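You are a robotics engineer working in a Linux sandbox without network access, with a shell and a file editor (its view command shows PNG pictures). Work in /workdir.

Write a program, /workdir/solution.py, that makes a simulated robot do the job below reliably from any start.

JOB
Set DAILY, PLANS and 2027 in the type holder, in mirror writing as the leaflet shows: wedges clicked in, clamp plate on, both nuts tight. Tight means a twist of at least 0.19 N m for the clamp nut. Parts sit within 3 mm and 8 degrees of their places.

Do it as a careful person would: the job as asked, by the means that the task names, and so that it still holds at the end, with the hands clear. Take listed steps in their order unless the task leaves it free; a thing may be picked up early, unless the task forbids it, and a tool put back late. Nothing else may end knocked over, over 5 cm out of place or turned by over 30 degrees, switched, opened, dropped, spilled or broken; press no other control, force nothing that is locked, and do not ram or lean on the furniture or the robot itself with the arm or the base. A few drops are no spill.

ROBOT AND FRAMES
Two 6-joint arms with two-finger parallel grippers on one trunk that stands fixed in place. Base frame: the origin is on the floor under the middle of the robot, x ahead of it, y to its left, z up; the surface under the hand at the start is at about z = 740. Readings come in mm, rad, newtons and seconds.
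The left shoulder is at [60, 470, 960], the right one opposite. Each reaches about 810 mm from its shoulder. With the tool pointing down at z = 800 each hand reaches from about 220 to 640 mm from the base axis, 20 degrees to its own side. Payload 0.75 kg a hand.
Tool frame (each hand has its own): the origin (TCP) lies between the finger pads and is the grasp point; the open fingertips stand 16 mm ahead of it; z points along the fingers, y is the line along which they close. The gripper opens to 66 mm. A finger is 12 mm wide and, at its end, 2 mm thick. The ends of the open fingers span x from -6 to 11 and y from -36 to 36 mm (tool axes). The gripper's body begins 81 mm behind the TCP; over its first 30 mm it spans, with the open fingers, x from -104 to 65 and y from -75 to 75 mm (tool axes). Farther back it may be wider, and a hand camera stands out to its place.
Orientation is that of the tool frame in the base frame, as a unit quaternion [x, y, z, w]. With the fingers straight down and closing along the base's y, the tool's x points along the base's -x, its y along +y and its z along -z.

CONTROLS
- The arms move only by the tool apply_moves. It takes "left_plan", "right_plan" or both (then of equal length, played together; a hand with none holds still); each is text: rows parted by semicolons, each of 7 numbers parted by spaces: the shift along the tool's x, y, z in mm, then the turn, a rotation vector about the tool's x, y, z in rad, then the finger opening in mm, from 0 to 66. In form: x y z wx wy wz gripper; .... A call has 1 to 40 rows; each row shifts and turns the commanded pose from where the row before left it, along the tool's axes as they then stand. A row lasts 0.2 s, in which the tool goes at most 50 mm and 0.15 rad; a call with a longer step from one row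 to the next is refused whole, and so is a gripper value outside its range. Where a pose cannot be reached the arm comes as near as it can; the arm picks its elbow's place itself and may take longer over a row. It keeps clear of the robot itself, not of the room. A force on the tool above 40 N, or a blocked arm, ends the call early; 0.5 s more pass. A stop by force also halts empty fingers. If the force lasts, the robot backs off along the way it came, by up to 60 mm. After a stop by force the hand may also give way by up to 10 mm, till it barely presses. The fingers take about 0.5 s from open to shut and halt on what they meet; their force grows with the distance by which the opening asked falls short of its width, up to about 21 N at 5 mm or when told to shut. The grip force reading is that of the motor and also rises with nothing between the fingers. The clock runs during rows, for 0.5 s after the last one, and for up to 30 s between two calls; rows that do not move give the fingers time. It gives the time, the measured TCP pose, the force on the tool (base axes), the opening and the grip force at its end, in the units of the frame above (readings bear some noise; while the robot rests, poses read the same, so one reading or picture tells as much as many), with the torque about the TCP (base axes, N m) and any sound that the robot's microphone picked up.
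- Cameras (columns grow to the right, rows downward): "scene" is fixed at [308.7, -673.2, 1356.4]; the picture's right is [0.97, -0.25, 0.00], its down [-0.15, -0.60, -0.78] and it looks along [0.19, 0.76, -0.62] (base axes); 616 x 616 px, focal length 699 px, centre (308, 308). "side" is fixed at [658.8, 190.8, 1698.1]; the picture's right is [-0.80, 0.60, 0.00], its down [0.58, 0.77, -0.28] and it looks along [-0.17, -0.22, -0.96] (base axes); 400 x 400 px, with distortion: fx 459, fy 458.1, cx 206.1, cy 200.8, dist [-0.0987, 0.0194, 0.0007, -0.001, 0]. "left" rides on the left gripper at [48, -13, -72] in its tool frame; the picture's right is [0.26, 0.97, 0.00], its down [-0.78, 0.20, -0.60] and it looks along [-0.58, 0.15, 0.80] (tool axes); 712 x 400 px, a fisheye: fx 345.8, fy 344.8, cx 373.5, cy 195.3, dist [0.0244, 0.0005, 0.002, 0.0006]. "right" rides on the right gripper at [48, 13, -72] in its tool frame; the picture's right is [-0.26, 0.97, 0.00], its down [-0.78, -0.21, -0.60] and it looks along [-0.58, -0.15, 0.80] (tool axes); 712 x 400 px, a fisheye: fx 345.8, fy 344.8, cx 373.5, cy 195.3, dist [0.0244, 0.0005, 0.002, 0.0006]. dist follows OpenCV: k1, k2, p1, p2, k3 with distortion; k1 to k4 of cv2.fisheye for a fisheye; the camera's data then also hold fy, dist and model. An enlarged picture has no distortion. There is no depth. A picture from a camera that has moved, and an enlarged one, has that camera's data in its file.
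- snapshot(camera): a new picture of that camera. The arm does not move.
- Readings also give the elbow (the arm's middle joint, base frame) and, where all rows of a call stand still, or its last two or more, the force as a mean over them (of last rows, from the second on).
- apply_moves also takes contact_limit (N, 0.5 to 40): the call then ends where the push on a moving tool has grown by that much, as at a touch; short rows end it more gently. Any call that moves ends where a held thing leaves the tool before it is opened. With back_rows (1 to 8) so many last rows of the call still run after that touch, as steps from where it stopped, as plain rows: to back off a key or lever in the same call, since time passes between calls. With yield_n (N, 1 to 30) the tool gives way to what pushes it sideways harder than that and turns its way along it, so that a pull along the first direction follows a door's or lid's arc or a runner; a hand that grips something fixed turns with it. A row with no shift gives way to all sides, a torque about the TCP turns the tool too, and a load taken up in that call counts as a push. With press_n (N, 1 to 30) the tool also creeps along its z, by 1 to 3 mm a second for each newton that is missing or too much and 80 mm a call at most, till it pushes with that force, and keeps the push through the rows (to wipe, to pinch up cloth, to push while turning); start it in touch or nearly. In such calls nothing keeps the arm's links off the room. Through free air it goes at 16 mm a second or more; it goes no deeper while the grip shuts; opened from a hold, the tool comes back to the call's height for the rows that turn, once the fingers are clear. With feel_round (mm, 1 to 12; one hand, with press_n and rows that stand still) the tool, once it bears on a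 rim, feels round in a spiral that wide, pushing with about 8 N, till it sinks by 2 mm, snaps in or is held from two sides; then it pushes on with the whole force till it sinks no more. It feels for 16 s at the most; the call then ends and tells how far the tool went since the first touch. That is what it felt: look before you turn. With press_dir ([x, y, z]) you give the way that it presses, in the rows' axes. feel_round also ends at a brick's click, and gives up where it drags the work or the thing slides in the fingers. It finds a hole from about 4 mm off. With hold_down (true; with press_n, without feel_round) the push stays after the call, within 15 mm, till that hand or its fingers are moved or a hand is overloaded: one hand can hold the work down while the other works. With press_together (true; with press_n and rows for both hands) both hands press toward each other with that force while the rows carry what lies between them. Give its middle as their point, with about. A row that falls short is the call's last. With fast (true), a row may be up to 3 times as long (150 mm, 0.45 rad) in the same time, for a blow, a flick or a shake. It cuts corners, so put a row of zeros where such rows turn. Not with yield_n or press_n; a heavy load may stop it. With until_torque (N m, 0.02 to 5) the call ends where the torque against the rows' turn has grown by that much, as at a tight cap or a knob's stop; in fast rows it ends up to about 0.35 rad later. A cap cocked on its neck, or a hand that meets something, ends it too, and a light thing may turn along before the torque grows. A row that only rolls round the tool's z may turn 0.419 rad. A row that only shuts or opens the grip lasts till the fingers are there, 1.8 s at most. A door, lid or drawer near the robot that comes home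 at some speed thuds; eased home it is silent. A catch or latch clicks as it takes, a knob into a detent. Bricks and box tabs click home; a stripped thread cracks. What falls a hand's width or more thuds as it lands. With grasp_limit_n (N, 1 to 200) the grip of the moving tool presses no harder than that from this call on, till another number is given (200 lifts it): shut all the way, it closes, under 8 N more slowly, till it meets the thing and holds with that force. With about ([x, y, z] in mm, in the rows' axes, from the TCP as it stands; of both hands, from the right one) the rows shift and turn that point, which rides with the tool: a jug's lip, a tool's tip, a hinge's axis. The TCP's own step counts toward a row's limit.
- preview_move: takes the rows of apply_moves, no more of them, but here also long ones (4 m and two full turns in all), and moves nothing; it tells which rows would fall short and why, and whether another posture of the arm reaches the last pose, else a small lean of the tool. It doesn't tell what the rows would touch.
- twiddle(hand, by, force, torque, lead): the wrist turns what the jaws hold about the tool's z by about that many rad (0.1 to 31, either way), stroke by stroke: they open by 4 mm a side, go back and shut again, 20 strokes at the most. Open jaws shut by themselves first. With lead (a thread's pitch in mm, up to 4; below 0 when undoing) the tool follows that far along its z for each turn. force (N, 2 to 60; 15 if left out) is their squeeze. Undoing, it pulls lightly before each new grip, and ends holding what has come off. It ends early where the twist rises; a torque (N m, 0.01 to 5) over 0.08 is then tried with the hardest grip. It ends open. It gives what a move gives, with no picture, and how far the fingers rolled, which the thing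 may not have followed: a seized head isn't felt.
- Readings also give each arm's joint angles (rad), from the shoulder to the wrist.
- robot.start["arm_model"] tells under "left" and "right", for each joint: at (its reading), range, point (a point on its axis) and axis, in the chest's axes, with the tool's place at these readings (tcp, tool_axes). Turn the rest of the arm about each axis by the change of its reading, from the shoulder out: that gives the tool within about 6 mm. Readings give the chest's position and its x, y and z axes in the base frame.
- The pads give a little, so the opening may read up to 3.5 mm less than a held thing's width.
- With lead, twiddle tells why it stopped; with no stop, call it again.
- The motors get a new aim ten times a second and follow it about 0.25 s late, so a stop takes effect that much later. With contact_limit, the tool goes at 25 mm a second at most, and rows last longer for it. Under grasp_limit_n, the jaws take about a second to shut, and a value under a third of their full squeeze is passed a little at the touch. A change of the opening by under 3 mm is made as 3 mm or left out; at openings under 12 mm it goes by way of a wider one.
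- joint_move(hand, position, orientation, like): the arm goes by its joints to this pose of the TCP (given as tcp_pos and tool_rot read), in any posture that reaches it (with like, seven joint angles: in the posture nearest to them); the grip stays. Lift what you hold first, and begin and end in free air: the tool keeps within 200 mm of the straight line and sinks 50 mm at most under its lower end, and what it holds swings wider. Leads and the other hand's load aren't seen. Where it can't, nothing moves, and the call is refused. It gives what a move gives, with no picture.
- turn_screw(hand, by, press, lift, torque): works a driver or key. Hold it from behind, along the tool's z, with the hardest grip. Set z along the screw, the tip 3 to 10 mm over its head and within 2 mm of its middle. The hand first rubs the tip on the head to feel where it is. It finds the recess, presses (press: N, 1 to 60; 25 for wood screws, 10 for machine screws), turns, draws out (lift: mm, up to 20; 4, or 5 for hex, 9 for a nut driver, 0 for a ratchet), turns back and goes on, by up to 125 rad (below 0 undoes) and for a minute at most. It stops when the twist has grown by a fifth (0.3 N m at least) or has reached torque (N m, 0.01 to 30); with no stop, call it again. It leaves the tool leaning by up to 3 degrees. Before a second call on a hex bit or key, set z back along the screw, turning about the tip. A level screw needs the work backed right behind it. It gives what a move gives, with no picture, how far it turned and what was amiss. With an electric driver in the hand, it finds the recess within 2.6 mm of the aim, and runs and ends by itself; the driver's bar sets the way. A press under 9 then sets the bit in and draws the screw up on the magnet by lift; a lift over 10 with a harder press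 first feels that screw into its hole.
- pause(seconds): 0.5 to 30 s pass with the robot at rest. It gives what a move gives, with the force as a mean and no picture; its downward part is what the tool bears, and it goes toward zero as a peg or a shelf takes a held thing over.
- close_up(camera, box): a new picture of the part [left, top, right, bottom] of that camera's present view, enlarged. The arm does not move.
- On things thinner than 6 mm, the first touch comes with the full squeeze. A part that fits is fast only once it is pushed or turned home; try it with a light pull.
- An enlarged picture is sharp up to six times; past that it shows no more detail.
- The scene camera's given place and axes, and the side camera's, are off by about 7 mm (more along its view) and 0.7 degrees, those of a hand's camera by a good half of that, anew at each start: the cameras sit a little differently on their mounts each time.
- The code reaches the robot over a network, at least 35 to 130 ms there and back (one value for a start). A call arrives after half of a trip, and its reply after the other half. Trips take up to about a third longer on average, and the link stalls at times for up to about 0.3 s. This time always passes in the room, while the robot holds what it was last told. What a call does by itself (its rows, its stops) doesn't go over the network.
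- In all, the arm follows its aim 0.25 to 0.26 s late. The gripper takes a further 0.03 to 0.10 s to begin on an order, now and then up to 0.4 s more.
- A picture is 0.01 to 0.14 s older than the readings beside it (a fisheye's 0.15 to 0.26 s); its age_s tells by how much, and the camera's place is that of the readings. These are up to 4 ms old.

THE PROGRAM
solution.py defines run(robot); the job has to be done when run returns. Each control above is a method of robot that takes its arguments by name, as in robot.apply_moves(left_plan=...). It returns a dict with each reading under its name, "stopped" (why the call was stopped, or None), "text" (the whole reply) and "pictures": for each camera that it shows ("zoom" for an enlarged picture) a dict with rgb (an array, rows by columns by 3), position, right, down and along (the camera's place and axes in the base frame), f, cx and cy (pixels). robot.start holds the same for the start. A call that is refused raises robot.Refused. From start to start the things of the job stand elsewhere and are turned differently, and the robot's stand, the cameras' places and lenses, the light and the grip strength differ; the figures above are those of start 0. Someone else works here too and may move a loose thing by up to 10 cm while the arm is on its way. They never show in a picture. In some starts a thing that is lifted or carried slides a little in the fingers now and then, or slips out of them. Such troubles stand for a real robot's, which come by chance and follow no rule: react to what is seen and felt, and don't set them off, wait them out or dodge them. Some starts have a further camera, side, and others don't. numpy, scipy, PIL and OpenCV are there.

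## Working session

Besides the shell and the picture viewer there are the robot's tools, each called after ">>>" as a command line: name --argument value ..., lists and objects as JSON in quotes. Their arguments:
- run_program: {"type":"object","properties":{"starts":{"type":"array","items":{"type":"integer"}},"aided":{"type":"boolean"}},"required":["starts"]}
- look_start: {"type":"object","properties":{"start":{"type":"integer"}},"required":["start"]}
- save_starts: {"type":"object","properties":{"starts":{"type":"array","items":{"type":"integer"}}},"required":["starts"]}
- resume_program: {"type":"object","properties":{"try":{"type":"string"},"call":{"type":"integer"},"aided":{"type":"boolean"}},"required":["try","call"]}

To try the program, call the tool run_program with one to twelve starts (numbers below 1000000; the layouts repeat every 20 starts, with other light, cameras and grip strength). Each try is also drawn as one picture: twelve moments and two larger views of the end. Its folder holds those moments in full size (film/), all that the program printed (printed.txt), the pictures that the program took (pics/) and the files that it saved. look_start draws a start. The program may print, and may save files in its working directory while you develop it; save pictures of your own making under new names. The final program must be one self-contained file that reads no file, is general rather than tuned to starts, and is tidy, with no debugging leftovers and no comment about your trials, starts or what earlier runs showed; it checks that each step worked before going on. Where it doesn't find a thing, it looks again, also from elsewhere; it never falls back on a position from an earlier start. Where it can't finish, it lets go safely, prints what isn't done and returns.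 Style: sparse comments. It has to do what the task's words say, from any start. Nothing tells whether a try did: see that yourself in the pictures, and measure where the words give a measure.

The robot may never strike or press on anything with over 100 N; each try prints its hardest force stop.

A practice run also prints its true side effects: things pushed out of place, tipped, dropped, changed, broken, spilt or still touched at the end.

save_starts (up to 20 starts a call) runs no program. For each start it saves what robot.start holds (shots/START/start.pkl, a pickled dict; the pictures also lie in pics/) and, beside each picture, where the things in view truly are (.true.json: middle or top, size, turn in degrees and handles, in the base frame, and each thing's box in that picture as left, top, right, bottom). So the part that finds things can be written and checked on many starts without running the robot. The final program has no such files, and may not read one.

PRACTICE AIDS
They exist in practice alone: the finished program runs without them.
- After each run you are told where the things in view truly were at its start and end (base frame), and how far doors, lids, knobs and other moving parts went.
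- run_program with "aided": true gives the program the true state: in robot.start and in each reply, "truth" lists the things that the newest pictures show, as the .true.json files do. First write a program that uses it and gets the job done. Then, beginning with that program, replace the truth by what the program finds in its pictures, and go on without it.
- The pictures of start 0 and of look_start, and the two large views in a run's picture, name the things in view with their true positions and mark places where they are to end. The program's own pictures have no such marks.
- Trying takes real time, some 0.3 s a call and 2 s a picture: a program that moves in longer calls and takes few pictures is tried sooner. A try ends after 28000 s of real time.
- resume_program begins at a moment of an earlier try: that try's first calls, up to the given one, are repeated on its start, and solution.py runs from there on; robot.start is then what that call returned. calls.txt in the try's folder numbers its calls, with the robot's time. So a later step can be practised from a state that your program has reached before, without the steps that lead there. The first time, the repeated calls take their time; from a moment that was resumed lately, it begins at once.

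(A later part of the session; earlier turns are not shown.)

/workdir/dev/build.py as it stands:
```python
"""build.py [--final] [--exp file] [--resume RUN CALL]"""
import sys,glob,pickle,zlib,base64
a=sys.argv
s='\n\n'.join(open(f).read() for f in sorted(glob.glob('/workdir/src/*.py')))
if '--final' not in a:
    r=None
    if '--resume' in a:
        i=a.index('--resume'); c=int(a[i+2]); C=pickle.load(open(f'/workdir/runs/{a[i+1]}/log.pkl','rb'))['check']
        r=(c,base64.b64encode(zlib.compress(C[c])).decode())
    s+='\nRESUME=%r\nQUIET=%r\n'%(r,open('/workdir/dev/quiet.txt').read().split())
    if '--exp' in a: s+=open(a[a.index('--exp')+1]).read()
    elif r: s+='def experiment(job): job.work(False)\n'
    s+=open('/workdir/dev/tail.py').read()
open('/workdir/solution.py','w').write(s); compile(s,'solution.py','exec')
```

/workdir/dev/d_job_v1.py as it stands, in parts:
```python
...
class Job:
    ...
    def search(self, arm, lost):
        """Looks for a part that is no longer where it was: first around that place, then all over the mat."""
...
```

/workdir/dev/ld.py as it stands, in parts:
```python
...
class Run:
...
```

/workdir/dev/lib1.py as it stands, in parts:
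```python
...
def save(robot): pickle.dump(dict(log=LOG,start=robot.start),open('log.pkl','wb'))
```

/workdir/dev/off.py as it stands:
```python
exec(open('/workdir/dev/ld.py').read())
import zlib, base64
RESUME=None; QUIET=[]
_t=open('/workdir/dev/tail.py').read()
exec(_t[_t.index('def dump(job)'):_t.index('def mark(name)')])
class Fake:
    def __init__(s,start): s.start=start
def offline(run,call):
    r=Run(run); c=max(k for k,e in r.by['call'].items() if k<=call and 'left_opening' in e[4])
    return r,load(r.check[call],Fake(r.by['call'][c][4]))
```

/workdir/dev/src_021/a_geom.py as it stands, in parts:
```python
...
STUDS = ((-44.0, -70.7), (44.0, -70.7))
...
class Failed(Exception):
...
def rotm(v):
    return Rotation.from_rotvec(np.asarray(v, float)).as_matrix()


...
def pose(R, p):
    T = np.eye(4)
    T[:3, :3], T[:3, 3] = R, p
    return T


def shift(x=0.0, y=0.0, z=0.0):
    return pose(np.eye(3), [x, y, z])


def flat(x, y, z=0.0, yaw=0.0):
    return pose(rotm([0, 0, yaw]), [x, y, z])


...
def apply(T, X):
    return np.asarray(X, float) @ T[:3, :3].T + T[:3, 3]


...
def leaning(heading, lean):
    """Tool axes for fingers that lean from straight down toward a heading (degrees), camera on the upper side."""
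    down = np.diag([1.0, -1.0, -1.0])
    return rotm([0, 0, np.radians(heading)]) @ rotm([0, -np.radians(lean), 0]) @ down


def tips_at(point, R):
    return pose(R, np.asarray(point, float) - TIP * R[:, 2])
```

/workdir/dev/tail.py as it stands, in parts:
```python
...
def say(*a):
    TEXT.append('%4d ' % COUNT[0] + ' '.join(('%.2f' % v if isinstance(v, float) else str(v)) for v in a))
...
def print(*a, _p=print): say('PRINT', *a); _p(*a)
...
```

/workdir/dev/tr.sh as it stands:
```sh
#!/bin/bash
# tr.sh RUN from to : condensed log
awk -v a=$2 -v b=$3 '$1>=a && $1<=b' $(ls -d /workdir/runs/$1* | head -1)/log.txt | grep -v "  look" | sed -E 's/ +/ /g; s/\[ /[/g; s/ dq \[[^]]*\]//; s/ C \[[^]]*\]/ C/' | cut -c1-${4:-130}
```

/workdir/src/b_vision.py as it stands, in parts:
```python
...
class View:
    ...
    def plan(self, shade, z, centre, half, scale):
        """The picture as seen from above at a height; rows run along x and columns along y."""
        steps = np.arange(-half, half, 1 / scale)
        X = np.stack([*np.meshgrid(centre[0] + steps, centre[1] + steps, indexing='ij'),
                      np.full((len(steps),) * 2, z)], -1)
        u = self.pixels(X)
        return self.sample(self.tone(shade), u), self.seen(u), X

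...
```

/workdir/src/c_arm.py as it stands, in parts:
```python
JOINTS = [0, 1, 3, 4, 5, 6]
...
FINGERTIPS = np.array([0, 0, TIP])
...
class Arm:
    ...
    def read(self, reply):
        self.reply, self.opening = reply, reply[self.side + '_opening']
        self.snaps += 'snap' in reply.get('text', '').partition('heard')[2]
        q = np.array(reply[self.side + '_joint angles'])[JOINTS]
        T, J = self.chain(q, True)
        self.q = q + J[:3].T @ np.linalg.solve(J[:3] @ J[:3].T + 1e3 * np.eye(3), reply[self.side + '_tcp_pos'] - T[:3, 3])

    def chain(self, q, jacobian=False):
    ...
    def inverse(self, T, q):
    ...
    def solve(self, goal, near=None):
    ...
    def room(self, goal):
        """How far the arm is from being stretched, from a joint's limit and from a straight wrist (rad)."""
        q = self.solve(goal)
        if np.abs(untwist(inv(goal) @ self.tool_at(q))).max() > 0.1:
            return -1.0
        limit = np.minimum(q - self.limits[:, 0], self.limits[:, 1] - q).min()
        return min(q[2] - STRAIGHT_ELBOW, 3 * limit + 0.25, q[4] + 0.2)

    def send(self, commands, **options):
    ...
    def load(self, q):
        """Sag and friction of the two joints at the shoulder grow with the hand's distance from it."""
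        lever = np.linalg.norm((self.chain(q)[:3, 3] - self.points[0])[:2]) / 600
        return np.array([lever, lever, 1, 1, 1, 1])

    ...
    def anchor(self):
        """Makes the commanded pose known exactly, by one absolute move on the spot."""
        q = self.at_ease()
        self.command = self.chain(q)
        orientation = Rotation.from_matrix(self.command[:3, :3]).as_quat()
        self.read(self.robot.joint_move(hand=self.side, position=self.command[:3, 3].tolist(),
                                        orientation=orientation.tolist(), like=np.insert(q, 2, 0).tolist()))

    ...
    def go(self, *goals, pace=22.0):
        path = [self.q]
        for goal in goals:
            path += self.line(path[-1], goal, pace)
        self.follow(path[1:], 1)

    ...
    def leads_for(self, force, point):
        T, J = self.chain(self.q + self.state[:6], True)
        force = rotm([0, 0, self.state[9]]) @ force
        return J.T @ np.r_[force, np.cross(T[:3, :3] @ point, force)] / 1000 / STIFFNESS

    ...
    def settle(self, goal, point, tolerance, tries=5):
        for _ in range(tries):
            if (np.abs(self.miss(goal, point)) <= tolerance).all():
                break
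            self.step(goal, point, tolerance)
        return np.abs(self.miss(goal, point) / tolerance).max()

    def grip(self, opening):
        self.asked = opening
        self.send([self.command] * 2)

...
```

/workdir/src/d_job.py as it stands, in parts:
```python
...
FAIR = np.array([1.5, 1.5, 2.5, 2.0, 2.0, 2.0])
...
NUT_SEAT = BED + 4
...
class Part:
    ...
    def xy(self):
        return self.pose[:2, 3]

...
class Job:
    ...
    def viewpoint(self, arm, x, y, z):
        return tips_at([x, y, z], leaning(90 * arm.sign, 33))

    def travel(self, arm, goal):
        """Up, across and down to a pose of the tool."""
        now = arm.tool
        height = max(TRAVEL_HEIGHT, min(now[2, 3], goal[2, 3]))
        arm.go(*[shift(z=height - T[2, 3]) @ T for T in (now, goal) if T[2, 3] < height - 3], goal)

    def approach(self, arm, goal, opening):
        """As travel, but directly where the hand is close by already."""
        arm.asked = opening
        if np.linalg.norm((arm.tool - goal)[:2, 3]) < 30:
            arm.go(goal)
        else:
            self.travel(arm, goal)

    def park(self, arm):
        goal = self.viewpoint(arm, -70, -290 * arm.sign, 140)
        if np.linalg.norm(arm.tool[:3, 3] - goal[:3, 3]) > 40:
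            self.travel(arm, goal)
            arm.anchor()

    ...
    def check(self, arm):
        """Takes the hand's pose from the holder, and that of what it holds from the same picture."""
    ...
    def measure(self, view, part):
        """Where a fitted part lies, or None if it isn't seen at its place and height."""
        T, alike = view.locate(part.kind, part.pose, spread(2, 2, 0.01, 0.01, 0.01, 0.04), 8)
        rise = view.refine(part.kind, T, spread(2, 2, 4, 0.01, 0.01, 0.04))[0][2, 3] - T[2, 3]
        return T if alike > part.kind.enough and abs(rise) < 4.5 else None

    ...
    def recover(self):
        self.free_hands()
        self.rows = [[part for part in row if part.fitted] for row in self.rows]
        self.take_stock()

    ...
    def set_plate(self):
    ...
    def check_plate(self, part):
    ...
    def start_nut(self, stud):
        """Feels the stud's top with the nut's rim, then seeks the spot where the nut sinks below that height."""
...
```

```bash
cd /workdir && dev/tr.sh 022_start11 780 798 110; echo; dev/tr.sh 022_start8 728 759 110; for s in 0 3 6 10 19; do grep -E "roll 2.40" runs/022_start$s/log.txt | awk '{printf "%s ", $(NF-1)}'; echo; done
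```

```text
 780 roll -2.40 q -2.74 lead -14 tip [45.2 -71.0 42.3] M -0.10 34.20
 781 mv r 3 tip [43.8 -71.2 36.4] err [1.1 0.6 0.3]
 783 grip r 0 21.40 33.20
 784 >> apply_moves stopped in row 3 (right hand): the torque grew by the amount asked; the commanded pose is 
 784 roll 2.40 q -2.31 lead -4 tip [42.9 -71.7 35.2] M -0.29 21.40
 785 grip r 34 34.40 0.00
 787 mv r 8 tip [43.7 -71.8 36.9] err [0.7 0.1 1.6]
 788 mv r 3 tip [42.7 -72.9 38.2] err [-0.1 -0.3 1.4]
 789 mv r 3 tip [45.5 -70.8 41.2] err [2.6 1.9 5.0]
 789 settled 3.69
 790 grip r 0 0.00 22.70
 791 roll 0.39 q -1.36 lead 5 tip [44.9 -72.1 42.4] M 0.06 0.00
 791 LADDER 1 0.16 False 0.39
 792 grip r 34 34.00 0.10
 794 mv r 8 tip [42.4 -72.2 34.0] err [-0.3 -0.4 -1.9]
 795 mv r 3 tip [42.4 -72.4 34.5] err [-0.0 -0.2 0.5]
 796 mv r 3 tip [42.1 -72.8 34.7] err [-0.3 -0.3 0.2]
 796 settled 1.49
 797 grip r 0 22.90 32.70
 798 >> apply_moves stopped in row 31 (right hand): the torque grew by the amount asked; the commanded pose is
 798 roll 0.39 q -1.49 lead -5 tip [42.4 -69.9 35.6] M -0.09 21.60
 798 LADDER 1 0.20 True 0.27

 728 mv r 3 tip [47.0 -74.2 43.1] err [1.1 -0.3 4.9] C part [45.1 -77.0 42.0]
 729 mv r 3 tip [47.3 -74.1 46.5] err [-0.4 -0.5 0.0] C part [45.4 -77.0 45.3]
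 730 mv r 3 tip [45.0 -68.5 43.6] err [-0.9 -0.7 -1.9]
 731 mv r 3 tip [46.0 -67.9 43.8] err [-0.1 0.1 -0.3]
 732 mv r 3 tip [46.0 -67.9 43.7] err [0.0 -0.0 -0.1]
 733 mv r 3 tip [45.5 -68.2 43.6] err [-0.6 -0.3 -0.1]
 734 mv r 3 tip [45.6 -68.2 43.6] err [-0.6 -0.3 -0.3]
 734 settled 1.53
 735 mv r 3 tip [45.3 -67.7 41.4] err [-0.8 0.4 -0.1] C part [43.4 -70.6 40.1]
 736 mv r 3 tip [45.3 -67.7 39.9] err [-0.6 -0.1 1.6] C part [43.4 -70.6 38.6]
 737 reg r True 331 0.69 d [0.4 -0.2 -0.2] [-0.0 -0.0 0.0]
 737 fit nut [43.7 -70.9 38.5] [0.7 0.6 1.7] moved [-0.0 0.0 0.1] 0.85
 737 == release right 36 30
 738 grip r 36 36.40 0.10
 739 mv r 5 tip [46.3 -67.8 70.2] err [0.2 -0.4 1.9]
 739 == tighten nut
 741 mv r 56 tip [45.3 -71.0 70.0] err [1.6 -0.1 -1.0]
 742 mv r 3 tip [46.8 -68.7 64.4] err [3.1 2.3 4.4]
 743 reg r True 356 0.71 d [1.1 -0.5 -0.9] [-0.0 -0.0 -0.1]
 744 mv r 3 tip [48.0 -68.4 61.5] err [3.7 3.3 9.5]
 745 mv r 3 tip [45.4 -70.6 54.8] err [1.1 1.0 2.9]
 746 mv r 3 tip [45.1 -70.8 57.2] err [1.1 0.9 4.7]
 746 settled 2.09
 746 LEAN 7
 747 mv r 5 tip [44.5 -70.3 37.8] err [0.2 1.3 1.8]
 748 mv r 3 tip [43.0 -71.6 34.2] err [-0.5 -0.5 -2.0]
 749 mv r 3 tip [44.1 -71.1 35.3] err [0.7 0.2 -0.9]
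 751 grip r 0 21.60 23.80
 752 roll 2.40 q -0.42 lead 5 tip [41.4 -69.9 40.6] M 0.07 21.60
 753 roll -2.40 q -2.81 lead -4 tip [41.5 -70.0 37.2] M -0.04 33.80
 754 mv r 3 tip [42.5 -69.5 37.5] err [-1.1 1.5 0.2]
 755 mv r 3 tip [44.6 -70.2 41.4] err [1.0 0.7 3.9]
 756 mv r 3 tip [45.3 -69.9 40.0] err [1.6 1.0 4.0]
 756 settled 2.85
 757 grip r 0 5.40 24.40
 758 >> apply_moves stopped in row 12 (right hand): the held thing left the tool; the commanded pose is now th
 758 roll 2.40 q -0.52 lead 0 tip [46.6 -75.3 36.8] M -0.07 0.00
 759 grip r 34 33.80 0.00
0.09 0.08 0.09 0.10 0.06 0.11 0.10 0.10 0.16 0.11 0.10 0.10 0.05 0.13 0.07 0.18 -0.11 0.06 0.09 0.08 0.15 0.09 0.09 0.11 0.10 0.06 0.03 0.06 0.09 0.09 0.10 0.09 0.19 -0.31 
0.06 0.06 0.13 0.10 0.07 0.17 0.13 0.11 0.09 0.06 0.12 0.08 0.10 0.11 0.09 0.19 -0.27 0.08 0.10 0.09 0.10 0.08 0.06 0.11 0.08 0.08 0.10 0.08 0.10 0.10 0.10 0.06 0.20 -0.26 
0.07 0.09 0.09 0.11 0.11 0.10 0.07 0.10 0.15 0.09 0.13 0.12 0.11 0.10 0.11 0.15 -0.10 0.13 0.06 0.08 0.10 0.11 0.11 0.16 0.14 0.05 0.14 0.11 0.10 0.09 0.16 0.11 0.17 -0.13 
0.18 0.12 0.13 0.15 0.13 0.14 0.11 0.12 0.12 0.08 0.12 0.12 0.15 0.14 0.09 0.13 -0.30 0.08 0.14 0.12 0.14 0.10 0.10 0.07 0.14 0.13 0.10 0.13 0.10 0.07 0.15 0.15 0.21 -0.36 
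0.10 0.10 0.07 0.06 0.11 0.12 0.08 0.15 0.07 0.09 0.08 0.11 0.10 0.10 0.14 0.16 -0.31 0.11 0.09 0.08 0.11 0.08 0.11 0.14 0.11 0.13 0.11 0.13 0.07 0.10 0.14 0.11 0.22 -0.42 
```

```bash
cd /workdir && cat > /tmp/t3.py <<'E'
import pickle,sys,numpy as np
np.set_printoptions(precision=0,suppress=True,linewidth=200,floatmode='fixed')
D=pickle.load(open(f'runs/{sys.argv[1]}/log.pkl','rb'))['log']; a,b=int(sys.argv[2]),int(sys.argv[3])
f=lambda v:' '.join('%4.0f'%x for x in np.asarray(v)*1e3)
for e in D:
    if e[0]=='follow' and a<=e[1]<=b:
        d=e[3]; print(e[1],'el %.2f'%d['q'][2],'want',f((d['path'][-1]-d['q0'])[:5]),'| err',f((d['q']-d['path'][-1])[:5]),'| lead',f((d['qc']-d['q'])[:5]),'| ris',f(d['rising'][1:3]),'fal',f(d['falling'][1:3]))
E
python3 /tmp/t3.py 022_start8 741 756; python3 /tmp/t3.py 022_start11 770 796; echo; python3 /tmp/t3.py 022_start11 540 575
```

```text
741 el 0.49 want   60  271 -596 -246  593 | err   -2   29  -54    0   33 | lead    5  -39   43   -0  -33 | ris  -10   -5 fal  -39  -11
742 el 0.52 want    2  -22   78   -0  -63 | err   -0   20  -53   -0   26 | lead    5  -59   54    1  -37 | ris  -18    0 fal  -39   -3
744 el 0.53 want    0    0   38    0  -22 | err    0    0  -31    0   10 | lead    2  -41   39    1  -28 | ris  -18    8 fal  -47   -3
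745 el 0.55 want    0    0   30    0  -10 | err    0   -2   -5    0    1 | lead    2  -39   22    1  -21 | ris  -18   16 fal  -47   -3
746 el 0.54 want    0    0    7    0    0 | err   -0    0  -16    0   11 | lead    2  -39   34    1  -28 | ris  -18   18 fal  -47   -3
747 el 0.61 want    0    0   72    0  -76 | err    1   -3   -0    1   -2 | lead    1  -36   23   -0  -18 | ris  -18   23 fal  -47   -3
748 el 0.62 want    0    0    5    0    0 | err   -0   -0    6   -0   -4 | lead    2  -36   16    1  -13 | ris  -18   23 fal  -47   -3
749 el 0.62 want    0   -3    0    0    0 | err   -0    2   -1   -1   -4 | lead    2  -50   16    2   -9 | ris  -18   21 fal  -47   -3
754 el 0.62 want    0    0    0  -10   -4 | err    0   -1    0    8   -1 | lead   -1  -41   15   -8  -19 | ris  -18   21 fal  -48   -3
755 el 0.61 want    0    0    0   -9    0 | err   -1   -0  -12    2    9 | lead    0  -40   27   -4  -26 | ris  -18   21 fal  -48   -3
756 el 0.62 want    0    0   18    0  -15 | err    0    0  -13   -2    6 | lead   -0  -40   34    1  -26 | ris  -18   21 fal  -48   -3
770 el 0.73 want    0    0    7    0    0 | err   -0   -0    6   -0   -4 | lead   -2  -28  -13    0    4 | ris   -9   -7 fal  -35  -18
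771 el 0.72 want    0    0    0    0   -6 | err    1   -0   -7   -4   -4 | lead   -3  -28   -6    4   -0 | ris   -9   -9 fal  -35  -18
775 el 0.74 want    2    0   20    0   -7 | err    0   -1    5   -0   -4 | lead    2  -23  -14   -0    1 | ris   -9   -9 fal  -35  -18
776 el 0.74 want    0   -2    0    0    0 | err    0    2    0    1    2 | lead    0  -37  -14   -1   -2 | ris   -9  -11 fal  -35  -18
777 el 0.72 want    0    0    0   -4   -6 | err   -0   -0  -15   -2   11 | lead    0  -29    0   -2  -13 | ris   -9  -11 fal  -36  -18
781 el 0.75 want    2    0   21    0  -15 | err   -1    0   -1    3   -5 | lead    4  -18  -10   -3   -0 | ris   -9  -11 fal  -36  -18
787 el 0.76 want    0    0    0    0    0 | err   -0   -0   -5   -1    4 | lead   -1  -23   -7   -0   -6 | ris   -9  -10 fal  -36  -18
788 el 0.75 want    0    0    0    0    5 | err   -0    0   -5   -0    8 | lead   -1  -23   -7   -0   -4 | ris   -9  -10 fal  -36  -18
789 el 0.74 want    0    0    7    0  -11 | err    0    0  -17   -2    7 | lead   -1  -23    6    2  -10 | ris   -9  -10 fal  -36  -18
794 el 0.75 want    0   13    0   13    0 | err    0    4   -2   -1    2 | lead   -1  -13   -9    2   -5 | ris   -9   -5 fal  -36  -18
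795 el 0.75 want    0    0    0    0    0 | err   -0    0   -2   -0    3 | lead   -1  -18   -7    0   -7 | ris  -12   -5 fal  -36  -18
796 el 0.75 want    0    0    0    0    0 | err   -0    0   -1   -0    4 | lead   -1  -18   -7    0   -7 | ris  -12   -5 fal  -36  -18

540 el 1.07 want    0   33    0    0  -24 | err    1    1    0    0   -4 | lead   -3   -7  -11    1    2 | ris   -6   -2 fal  -40  -14
545 el 1.07 want   10   -6    0    0   10 | err    1   -4    4    0    2 | lead    3  -32  -15    3    0 | ris   -7   -2 fal  -40  -14
549 el 1.06 want    0    6    0   -6    0 | err   -1    3    0    5   -0 | lead    2   -9   -6   -5   -0 | ris   -7   -2 fal  -37  -14
550 el 1.06 want    0    0    0   -4    0 | err    0    0   -0    2    8 | lead    1  -14   -6   -3   -8 | ris   -9   -2 fal  -37  -14
551 el 1.06 want    0    0    0    0   -9 | err    0    0   -1   -4    7 | lead    1  -15   -5    4   -8 | ris   -9   -2 fal  -37  -14
555 el 1.07 want    0   -4    0    0    0 | err   -0   -2    1   -0   -3 | lead    1  -32  -11    2    3 | ris   -9   -2 fal  -37  -14
566 el 1.07 want    0    5    0    0    0 | err    1   -1   -0   -4   -5 | lead    0   -6  -11    4    5 | ris   -9   -2 fal  -36  -14
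570 el 1.07 want    0   -5    0    0    0 | err    0    3    2    0    3 | lead    1  -36  -13    0   -3 | ris   -8   -2 fal  -36  -14
571 el 1.07 want    0   -5    0    0    0 | err    0    3    0    0   -1 | lead    1  -37  -11    0   -1 | ris   -8   -2 fal  -38  -14
575 el 1.08 want    0    0    0    0    0 | err    0   -0    2    0   -3 | lead   -1  -28  -13    2    4 | ris   -8   -2 fal  -39  -14
```

```bash
cd /workdir && cat > /tmp/t4.py <<'E'
exec(open('/workdir/dev/off.py').read())
import matplotlib; matplotlib.use('Agg'); import matplotlib.pyplot as plt
E
python3 -c "import matplotlib" 2>&1; cat > /tmp/t4.py <<'E'
exec(open('/workdir/dev/off.py').read())
rows=[]
for s in (0,3,6,8,10,11,19):
    r,job=offline(f'022_start{s}',min(k for k in Run(f'022_start{s}').check if k>20))
    for e in r.log:
        if e[0]!='follow' or len(e[3]['path'])>4 or not e[3]['free'] or e[3]['asked']==0: continue
        d=e[3]; arm=getattr(job,e[2]); c=r.by['call'][e[1]]; plan=np.array([x.split() for x in c[3][e[2]+'_plan'].split(';')],float)
        T,J=arm.chain(d['qc'],True); R=T[:3,:3]
        tr=np.linalg.solve(J,np.r_[0,0,0,-(R@plan[0,3:6])])
        rows.append(np.r_[d['q'][2],tr,d['path'][-1]-d['q0'],d['q']-d['path'][-1],d['way']])
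A=np.array(rows); print(len(A)); np.save('/tmp/A.npy',A)
for j,name in ((2,'elbow'),(1,'shoulder'),(0,'waist'),(3,'forearm'),(4,'wrist')):
    tr,want,err,way=A[:,1+j]*1e3,A[:,7+j]*1e3,A[:,13+j]*1e3,A[:,19+j]
    print(name)
    for lab,m,sg in (('still',np.abs(want)<.02,way),('moving',np.abs(want)>.02,way)):
        out=[]
        for a,b in ((-999,-60),(-60,-30),(-30,-15),(-15,-5),(-5,5),(5,15),(15,30),(30,60),(60,999)):
            k=m&(tr*sg>=a)&(tr*sg<b)
            if k.sum()>3: out.append('[%d,%d) n%d %.1f±%.1f'%(a,b,k.sum(),(err*sg)[k].mean(),(err*sg)[k].std()))
        print('  ',lab,' | '.join(out))
E
python3 /tmp/t4.py
```

```text
Traceback (most recent call last):
  File "<string>", line 1, in <module>
    import matplotlib
ModuleNotFoundError: No module named 'matplotlib'
1134
elbow
   still [-999,-60) n12 -1.2±5.4 | [-60,-30) n69 -1.7±5.1 | [-30,-15) n55 -1.4±5.1 | [-15,-5) n194 0.0±3.8 | [-5,5) n509 0.2±2.3 | [5,15) n76 1.3±5.3 | [15,30) n28 1.6±4.7 | [30,60) n26 1.5±5.0
   moving [-30,-15) n6 -4.5±5.0 | [-15,-5) n20 -4.0±8.4 | [-5,5) n50 -2.8±7.0 | [5,15) n39 -1.0±6.9 | [15,30) n33 2.5±6.5 | [30,60) n11 10.8±10.1
shoulder
   still [-15,-5) n26 0.0±0.7 | [-5,5) n326 0.2±0.7 | [5,15) n98 0.6±1.2 | [15,30) n13 1.3±2.9
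   moving [-60,-30) n12 -0.9±7.6 | [-30,-15) n87 -0.9±3.5 | [-15,-5) n45 0.1±3.1 | [-5,5) n482 -0.4±2.8 | [5,15) n39 1.4±4.0 | [15,30) n5 3.2±3.8
waist
   still [-5,5) n976 0.1±0.4
   moving [-5,5) n156 -0.9±2.6
forearm
   still [-15,-5) n6 1.2±3.9 | [-5,5) n568 0.3±2.1 | [5,15) n12 1.7±3.1
   moving [-30,-15) n34 -1.9±3.4 | [-15,-5) n151 0.1±4.4 | [-5,5) n341 -0.5±4.0 | [5,15) n14 -1.5±3.6 | [15,30) n4 1.2±3.1
wrist
   still [-999,-60) n4 -1.7±4.1 | [-60,-30) n33 -2.6±4.7 | [-30,-15) n20 -5.3±5.5 | [-15,-5) n61 -0.7±4.6 | [-5,5) n200 1.3±3.9 | [5,15) n47 1.5±4.9 | [15,30) n20 1.8±4.0 | [30,60) n20 2.2±4.4
   moving [-60,-30) n23 -2.6±4.4 | [-30,-15) n58 0.1±5.5 | [-15,-5) n186 1.3±4.7 | [-5,5) n319 0.3±4.5 | [5,15) n71 0.0±6.0 | [15,30) n40 1.7±6.0 | [30,60) n26 1.1±6.1
```

```bash
cd /workdir && cat > /tmp/t5.py <<'E'
exec(open('/workdir/dev/off.py').read())
np.set_printoptions(precision=2)
S=[];M=[]
for s in (0,3,6,8,10,11,19):
    r,job=offline(f'022_start{s}',min(k for k in Run(f'022_start{s}').check if k>20))
    C=[e for e in r.log if e[0]=='call' and 'left_opening' in e[4]]
    for a,b in zip(C,C[1:]):
        if b[2]!='apply_moves': continue
        side='left' if 'left_plan' in b[3] else 'right'; oth='left' if side=='right' else 'right'
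        dq=lambda sd:(np.array(b[4][sd+'_joint angles'])-a[4][sd+'_joint angles'])[JOINTS]*1e3
        plan=np.array([x.split() for x in b[3][side+'_plan'].split(';')],float)
        S.append(np.r_[0,dq(oth)])
        if np.abs(plan[:,:6]).max()<1e-3 and plan[0,6]>30: S.append(np.r_[1,dq(side)])
    for e in r.log:
        if e[0]!='follow' or len(e[3]['path'])>4 or not e[3]['free'] or e[3]['asked']==0 or e[3]['q'][2]>1.0: continue
        d=e[3]; M.append(np.r_[d['q'][2],(d['path'][-1]-d['q0'])*1e3,(d['q']-d['path'][-1])*1e3])
S=np.array(S); M=np.array(M)
for k in (0,1): print(k,(S[:,0]==k).sum(),S[S[:,0]==k,1:].std(0), np.abs(S[S[:,0]==k,1:]).max(0))
m=(np.abs(M[:,3])<.02)
print('elbow still',m.sum()); X=np.c_[M[m][:,[1,2,4,5,6]],np.ones(m.sum())]; X=np.c_[np.clip(X[:,:5],-15,15),X[:,5]]
for j in (9,11):
    w=np.linalg.lstsq(X,M[m,j],rcond=None)[0]; print(j-7,w,M[m,j].std(),(M[m,j]-X@w).std())
print(np.corrcoef(M[m,7:].T))
E
python3 /tmp/t5.py
```

```text
0 5403 [0.21 0.30 0.42 0.30 0.32 0.29] [2.00 2.00 5.00 7.00 7.00 8.00]
1 294 [8.08 2.96 3.56 7.96 7.91 5.41] [31.00 20.00 21.00 28.00 28.00 20.00]
elbow still 389
2 [-0.00  0.10  0.05  0.10 -0.10 -0.51] 5.521715077438772 5.402907051168654
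4 [ 0.10 -0.16  0.11 -0.06  0.09  0.82] 5.746431791519943 5.668261360692381
[[ 1.00 -0.05 -0.09  0.04 -0.03  0.06]
 [-0.05  1.00 -0.50  0.03  0.37  0.10]
 [-0.09 -0.50  1.00 -0.01 -0.64 -0.07]
 [ 0.04  0.03 -0.01  1.00 -0.06 -0.45]
 [-0.03  0.37 -0.64 -0.06  1.00  0.06]
 [ 0.06  0.10 -0.07 -0.45  0.06  1.00]]
```

```bash
cd /workdir
python3 - <<'E'
import re
J='src/d_job.py'; A='src/c_arm.py'
s=open(A).read()
def block(name,new):
    global s
    m=re.search(r'    def %s\(.*?(?=\n    def |\n    # |\n\n\ndef )'%name,s,re.S); assert m,name
    s=s[:m.start()]+new.strip('\n')+('\n' if s[m.end():].startswith('\n    ') else '')+s[m.end():]
block('roll','''
    def roll(self, angle, pace, opening=None, still=0, **options):
        """Rolls the hand about its own axis, after any change of the grip. True if the call was stopped."""
        n, before, changing = int(abs(angle) / pace) + 1, self.q[5], opening is not None
        self.asked = opening if changing else self.asked
        rows = ['0 0 0 0 0 %.5f %.1f' % (a, self.asked) for a in [0] * 2 * changing + [angle / n] * n + [0] * still]
        self.read(self.robot.apply_moves(**{self.side + '_plan': '; '.join(rows)}, **options))
        if self.reply['stopped']:
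            angle = np.sign(angle) * abs(self.q[5] - before)
        self.command = self.command @ flat(0, 0, 0, angle)
        return bool(self.reply['stopped'])

    def lean_on(self, force):
        """Adds a force (N) at the fingertips to the command, against something that is fixed."""
        self.send([self.chain(self.inverse(self.command, self.q) + self.leads_for(force, FINGERTIPS))])

    @property
    def torque(self):
        """What the wrist's motor puts into a roll, its own friction included (N m)."""
        return -self.chain(self.q)[:3, 2] @ self.reply[self.side + '_moment']
''')
open(A,'w').write(s)
s=open(J).read()
block('tighten','''
    def tighten(self, part):
        """Runs a nut down by rolling the wrist. Where the hand has to lean, it does so along the line of the grip."""
        arm, stroke = self.right, 2.4
        x, y = (apply(flat(*arm.state[6:10]), part.pose[:3, 3]) - arm.points[0])[:2]
        for lean in range(15):
            R = leaning(np.degrees(np.arctan2(y, x) - arm.state[9]), lean) @ rotm([0, 0, np.pi / 2 - stroke / 2])
            if arm.room(tips_at(part.pose[:3, 3], R)) > 0.5:
                break
        goal = tips_at([*part.xy, NUT_SEAT + 4], R)
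        self.park(self.left)
        self.approach(arm, shift(z=35) @ goal, 36)
        arm.go(shift(z=24) @ goal)
        self.check(arm)
        arm.settle(shift(z=18) @ goal, FINGERTIPS, FAIR * [1.3, 1.3, 1.6, 1, 1, 2], 4)
        say('LEAN', lean)
        idle = []
        for k in range(26):
            play = max(0, 2 - part.turned / 12)
            arm.settle(shift(z=1.5 * play) @ goal, FINGERTIPS, np.array([1.8, 1.8, 2 + 0.4 * play, 2, 2, 8]), 10)
            arm.grip(0)
            if not 19 < arm.opening < 26:
                raise Failed('no grip on a nut')
            if part.turned < 4:
                arm.lean_on((0, 0, -7))
            before = arm.q[5]
            stopped = arm.roll(stroke, 0.2, until_torque=0.12)
            part.turned += arm.q[5] - before
            if stopped:
                break
            idle.append(arm.torque)
            if part.turned < 6:
                arm.lean_on((0, 0, 7))
            arm.roll(-stroke, 0.4, 34)
        else:
            raise Failed('a nut did not run down')
        say('IDLE', np.round(np.array(idle) * 100), part.turned)
        for way, target in ((1, 0.42), (-1, 0.5), (1, 0.42)):
            q, out = arm.q[5], []
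            while abs(arm.q[5] - q) < (0.7 if way > 0 else 0.3) and way * arm.torque < target:
                arm.roll(way * np.clip((target - way * arm.torque) / 10, 0.012, 0.03), 0.012, still=4)
                out.append('%.0f:%.0f:%.1f' % (1e3 * (arm.q[5] - q), 100 * arm.torque, arm.opening))
            say('CURVE', way, ' '.join(out))
        arm.grip(36)
        arm.anchor()
        part.pose, part.secured = flat(*part.xy, NUT_SEAT), True
        arm.go(shift(z=40) @ arm.tool, pace=10)
        self.travel(arm, self.viewpoint(arm, -part.xy[0] * 0.8, -75, 85))
        say('SEATED', self.measure(self.check(arm), part))
''')
open(J,'w').write(s)
E
cat > dev/e6.py <<'E'
def experiment(job):
    job.recover()
    plate = job.set_plate(); job.check_plate(plate)
    for stud in STUDS[::-1]:
        job.tighten(job.start_nut(stud))
    job.park(job.right)
E
python3 dev/build.py --exp dev/e6.py; dev/tr.sh 022_start17 0 26 150; dev/tr.sh 022_start18 0 24 150 | grep -v "mv \|det"
```

```text
 0 == recover
 2 == take_stock
 2 == take_bearings left
 3 mv r 13 tip [-69.5 -289.9 139.5] err [0.5 0.1 -0.5]
 5 mv l 14 tip [-9.6 28.1 169.4] err [0.4 -1.9 -0.6]
 7 mv l 6 tip [0.8 14.0 102.6] err [0.8 -1.0 2.6]
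 8 cal left False [49.1 -12.3 -72.6]
 9 mv l 3 tip [12.4 16.0 99.6] err [0.4 1.0 -0.4]
 10 cal left False [49.0 -12.1 -72.8]
 11 mv l 4 tip [-11.6 14.7 100.9] err [0.4 -0.3 0.9]
 12 cal left False [49.2 -12.2 -72.8]
 13 mv l 6 tip [-39.8 -39.3 170.4] err [0.3 0.7 0.4]
 15 mv l 7 tip [1.4 15.1 101.2] err [1.4 0.1 1.2]
 16 cal left False [49.1 -12.1 -72.8]
 17 mv l 3 tip [12.2 15.6 101.4] err [0.2 0.6 1.4]
 18 cal left False [49.0 -12.2 -72.7]
 19 mv l 4 tip [-12.3 13.7 98.6] err [-0.3 -1.3 -1.4]
 20 cal left False [48.7 -12.3 -72.7]
 21 mv l 8 tip [-32.3 107.8 171.5] err [-2.3 -2.2 1.5]
 23 mv l 8 tip [-0.6 16.8 101.2] err [-0.6 1.8 1.2]
 24 cal left False [49.1 -12.4 -72.8]
 25 mv l 3 tip [13.1 15.9 99.0] err [1.1 0.9 -1.0]
 26 cal left False [48.9 -12.4 -72.8]
 0 == recover
 2 == take_stock
 2 == take_bearings left
 8 cal left True [40.8 -15.9 -72.1]
 9 reg l True 830 0.82 d [-6.9 -6.6 1.1] [0.5 -1.5 0.3]
 9 == survey left ((-12, 190), (-12, 285), (115, 215))
 15 == take_bearings right
 21 cal right False [49.8 13.3 -71.2]
 23 cal right False [49.9 13.4 -71.3]
```

>>> run_program --starts '[0,8,11,1]'

```text
start 0: the program ran to its end; ended at 740 s after 375 calls; force stops 0; side effects: none; picture: runs/023_start0/film.png
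truly, at the start (base frame, mm): type holder middle [485.0, 0.0, 769.0], turned -90.0 degrees; letter y block middle [440.0, -208.0, 764.0], turned -90.0 degrees; letter l block middle [440.0, 266.0, 764.0], turned -90.0 degrees; letter i block middle [505.0, -324.0, 764.0], turned -90.0 degrees; letter a block middle [505.0, 150.0, 764.0], turned -90.0 degrees; letter d block middle [440.0, -324.0, 764.0], turned -90.0 degrees; letter s block middle [440.0, 150.0, 764.0], turned -90.0 degrees; letter n block middle [505.0, -208.0, 764.0], turned -90.0 degrees; letter a block middle [505.0, 266.0, 764.0], turned -90.0 degrees; letter l block middle [440.0, -150.0, 764.0], turned -90.0 degrees; letter p block middle [440.0, 324.0, 764.0], turned -90.0 degrees; figure seven block middle [505.0, -266.0, 764.0], turned -90.0 degrees; figure two block middle [505.0, 208.0, 764.0], turned -90.0 degrees; figure zero block middle [440.0, -266.0, 764.0], turned -90.0 degrees; figure two block middle [440.0, 208.0, 764.0], turned -90.0 degrees; clamp plate middle [606.0, 220.0, 757.0], turned 0.0 degrees
truly, at the end (base frame, mm): type holder middle [479.0, -4.0, 769.0], turned -93.0 degrees; letter y block middle [440.0, -207.0, 764.0], turned -90.0 degrees; letter l block middle [440.0, 267.0, 764.0], turned -90.0 degrees; letter i block middle [505.0, -323.0, 764.0], turned -90.0 degrees; letter a block middle [505.0, 151.0, 764.0], turned -90.0 degrees; letter d block middle [440.0, -323.0, 764.0], turned -90.0 degrees; letter s block middle [440.0, 151.0, 764.0], turned -90.0 degrees; letter n block middle [505.0, -207.0, 764.0], turned -90.0 degrees; letter a block middle [505.0, 267.0, 764.0], turned -90.0 degrees; letter l block middle [440.0, -149.0, 764.0],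 turned -90.0 degrees; letter p block middle [440.0, 325.0, 764.0], turned -90.0 degrees; figure seven block middle [505.0, -265.0, 764.0], turned -90.0 degrees; figure two block middle [505.0, 209.0, 764.0], turned -90.0 degrees; figure zero block middle [440.0, -265.0, 764.0], turned -90.0 degrees; figure two block middle [440.0, 209.0, 764.0], turned -90.0 degrees; clamp plate middle [475.0, -60.0, 785.0], turned -93.0 degrees
calls 375 real 1885 cpu 12

start 8: the program ran to its end; ended at 824 s after 402 calls; force stops 0; side effects: none; picture: runs/023_start8/film.png
truly, at the start (base frame, mm): type holder middle [485.0, 0.0, 769.0], turned -90.0 degrees; letter y block middle [440.0, -208.0, 764.0], turned -90.0 degrees; letter l block middle [440.0, 266.0, 764.0], turned -90.0 degrees; letter i block middle [505.0, -324.0, 764.0], turned -90.0 degrees; letter a block middle [505.0, 150.0, 764.0], turned -90.0 degrees; letter d block middle [440.0, -324.0, 764.0], turned -90.0 degrees; letter s block middle [440.0, 150.0, 764.0], turned -90.0 degrees; letter n block middle [505.0, -208.0, 764.0], turned -90.0 degrees; letter a block middle [505.0, 266.0, 764.0], turned -90.0 degrees; letter l block middle [440.0, -150.0, 764.0], turned -90.0 degrees; letter p block middle [440.0, 324.0, 764.0], turned -90.0 degrees; figure seven block middle [505.0, -266.0, 764.0], turned -90.0 degrees; figure two block middle [505.0, 208.0, 764.0], turned -90.0 degrees; figure zero block middle [440.0, -266.0, 764.0], turned -90.0 degrees; figure two block middle [440.0, 208.0, 764.0], turned -90.0 degrees; clamp plate middle [606.0, 220.0, 757.0], turned 0.0 degrees
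truly, at the end (base frame, mm): type holder middle [470.0, -10.0, 769.0], turned -95.0 degrees; letter y block middle [440.0, -208.0, 764.0], turned -90.0 degrees; letter l block middle [440.0, 266.0, 764.0], turned -90.0 degrees; letter i block middle [505.0, -324.0, 764.0], turned -90.0 degrees; letter a block middle [505.0, 150.0, 764.0], turned -90.0 degrees; letter d block middle [440.0, -324.0, 764.0], turned -90.0 degrees; letter s block middle [440.0, 150.0, 764.0], turned -90.0 degrees; letter n block middle [505.0, -208.0, 764.0], turned -90.0 degrees; letter a block middle [505.0, 266.0, 764.0], turned -90.0 degrees; letter l block middle [440.0, -150.0, 764.0], turned -90.0 degrees; letter p block middle [440.0, 324.0, 764.0], turned -90.0 degrees; figure seven block middle [505.0, -266.0, 764.0], turned -90.0 degrees; figure two block middle [505.0, 208.0, 764.0], turned -90.0 degrees; figure zero block middle [440.0, -266.0, 764.0], turned -90.0 degrees; figure two block middle [440.0, 208.0, 764.0], turned -90.0 degrees; clamp plate middle [465.0, -68.0, 785.0], turned -95.0 degrees
calls 402 real 1921 cpu 12

start 11: the program ran to its end; ended at 797 s after 405 calls; force stops 0; side effects: none; picture: runs/023_start11/film.png
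truly, at the start (base frame, mm): type holder middle [479.0, -5.0, 769.0], turned -90.0 degrees; letter y block middle [432.0, -213.0, 764.0], turned -90.0 degrees; letter l block middle [436.0, 261.0, 764.0], turned -90.0 degrees; letter i block middle [496.0, -329.0, 764.0], turned -90.0 degrees; letter a block middle [500.0, 145.0, 764.0], turned -90.0 degrees; letter d block middle [431.0, -329.0, 764.0], turned -90.0 degrees; letter s block middle [435.0, 145.0, 764.0], turned -90.0 degrees; letter n block middle [497.0, -213.0, 764.0], turned -90.0 degrees; letter a block middle [501.0, 261.0, 764.0], turned -90.0 degrees; letter l block middle [433.0, -155.0, 764.0], turned -90.0 degrees; letter p block middle [436.0, 319.0, 764.0], turned -90.0 degrees; figure seven block middle [497.0, -271.0, 764.0], turned -90.0 degrees; figure two block middle [500.0, 203.0, 764.0], turned -90.0 degrees; figure zero block middle [432.0, -271.0, 764.0], turned -90.0 degrees; figure two block middle [435.0, 203.0, 764.0], turned -90.0 degrees; clamp plate middle [601.0, 214.0, 757.0], turned 0.0 degrees
truly, at the end (base frame, mm): type holder middle [473.0, -8.0, 769.0], turned -93.0 degrees; letter y block middle [432.0, -213.0, 764.0], turned -90.0 degrees; letter l block middle [436.0, 261.0, 764.0], turned -90.0 degrees; letter i block middle [497.0, -329.0, 764.0], turned -90.0 degrees; letter a block middle [500.0, 145.0, 764.0], turned -90.0 degrees; letter d block middle [432.0, -329.0, 764.0], turned -90.0 degrees; letter s block middle [435.0, 145.0, 764.0], turned -90.0 degrees; letter n block middle [497.0, -213.0, 764.0], turned -90.0 degrees; letter a block middle [501.0, 261.0, 764.0], turned -90.0 degrees; letter l block middle [433.0, -155.0, 764.0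], turned -90.0 degrees; letter p block middle [436.0, 319.0, 764.0], turned -90.0 degrees; figure seven block middle [497.0, -271.0, 764.0], turned -90.0 degrees; figure two block middle [500.0, 203.0, 764.0], turned -90.0 degrees; figure zero block middle [432.0, -271.0, 764.0], turned -90.0 degrees; figure two block middle [435.0, 203.0, 764.0], turned -90.0 degrees; clamp plate middle [469.0, -65.0, 785.0], turned -92.0 degrees
calls 405 real 2190 cpu 13

start 1: the program ran to its end; ended at 884 s after 457 calls; force stops 0; side effects: none; picture: runs/023_start1/film.png
truly, at the start (base frame, mm): type holder middle [485.0, 0.0, 769.0], turned -90.0 degrees; letter y block middle [440.0, -208.0, 764.0], turned -90.0 degrees; letter l block middle [440.0, 266.0, 764.0], turned -90.0 degrees; letter i block middle [505.0, -324.0, 764.0], turned -90.0 degrees; letter a block middle [505.0, 150.0, 764.0], turned -90.0 degrees; letter d block middle [440.0, -324.0, 764.0], turned -90.0 degrees; letter s block middle [440.0, 150.0, 764.0], turned -90.0 degrees; letter n block middle [505.0, -208.0, 764.0], turned -90.0 degrees; letter a block middle [505.0, 266.0, 764.0], turned -90.0 degrees; letter l block middle [440.0, -150.0, 764.0], turned -90.0 degrees; letter p block middle [440.0, 324.0, 764.0], turned -90.0 degrees; figure seven block middle [505.0, -266.0, 764.0], turned -90.0 degrees; figure two block middle [505.0, 208.0, 764.0], turned -90.0 degrees; figure zero block middle [440.0, -266.0, 764.0], turned -90.0 degrees; figure two block middle [440.0, 208.0, 764.0], turned -90.0 degrees; clamp plate middle [606.0, 220.0, 757.0], turned 0.0 degrees
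truly, at the end (base frame, mm): type holder middle [479.0, 0.0, 769.0], turned -92.0 degrees; letter y block middle [440.0, -207.0, 764.0], turned -90.0 degrees; letter l block middle [441.0, 267.0, 764.0], turned -90.0 degrees; letter i block middle [505.0, -323.0, 764.0], turned -90.0 degrees; letter a block middle [506.0, 151.0, 764.0], turned -90.0 degrees; letter d block middle [440.0, -323.0, 764.0], turned -90.0 degrees; letter s block middle [441.0, 151.0, 764.0], turned -90.0 degrees; letter n block middle [505.0, -207.0, 764.0], turned -90.0 degrees; letter a block middle [506.0, 267.0, 764.0], turned -90.0 degrees; letter l block middle [441.0, -149.0, 764.0], turned -90.0 degrees; letter p block middle [441.0, 325.0, 764.0], turned -90.0 degrees; figure seven block middle [505.0, -265.0, 764.0], turned -90.0 degrees; figure two block middle [506.0, 209.0, 764.0], turned -90.0 degrees; figure zero block middle [440.0, -265.0, 764.0], turned -90.0 degrees; figure two block middle [441.0, 209.0, 764.0], turned -90.0 degrees; clamp plate middle [477.0, -58.0, 785.0], turned -93.0 degrees
calls 457 real 2206 cpu 13
```

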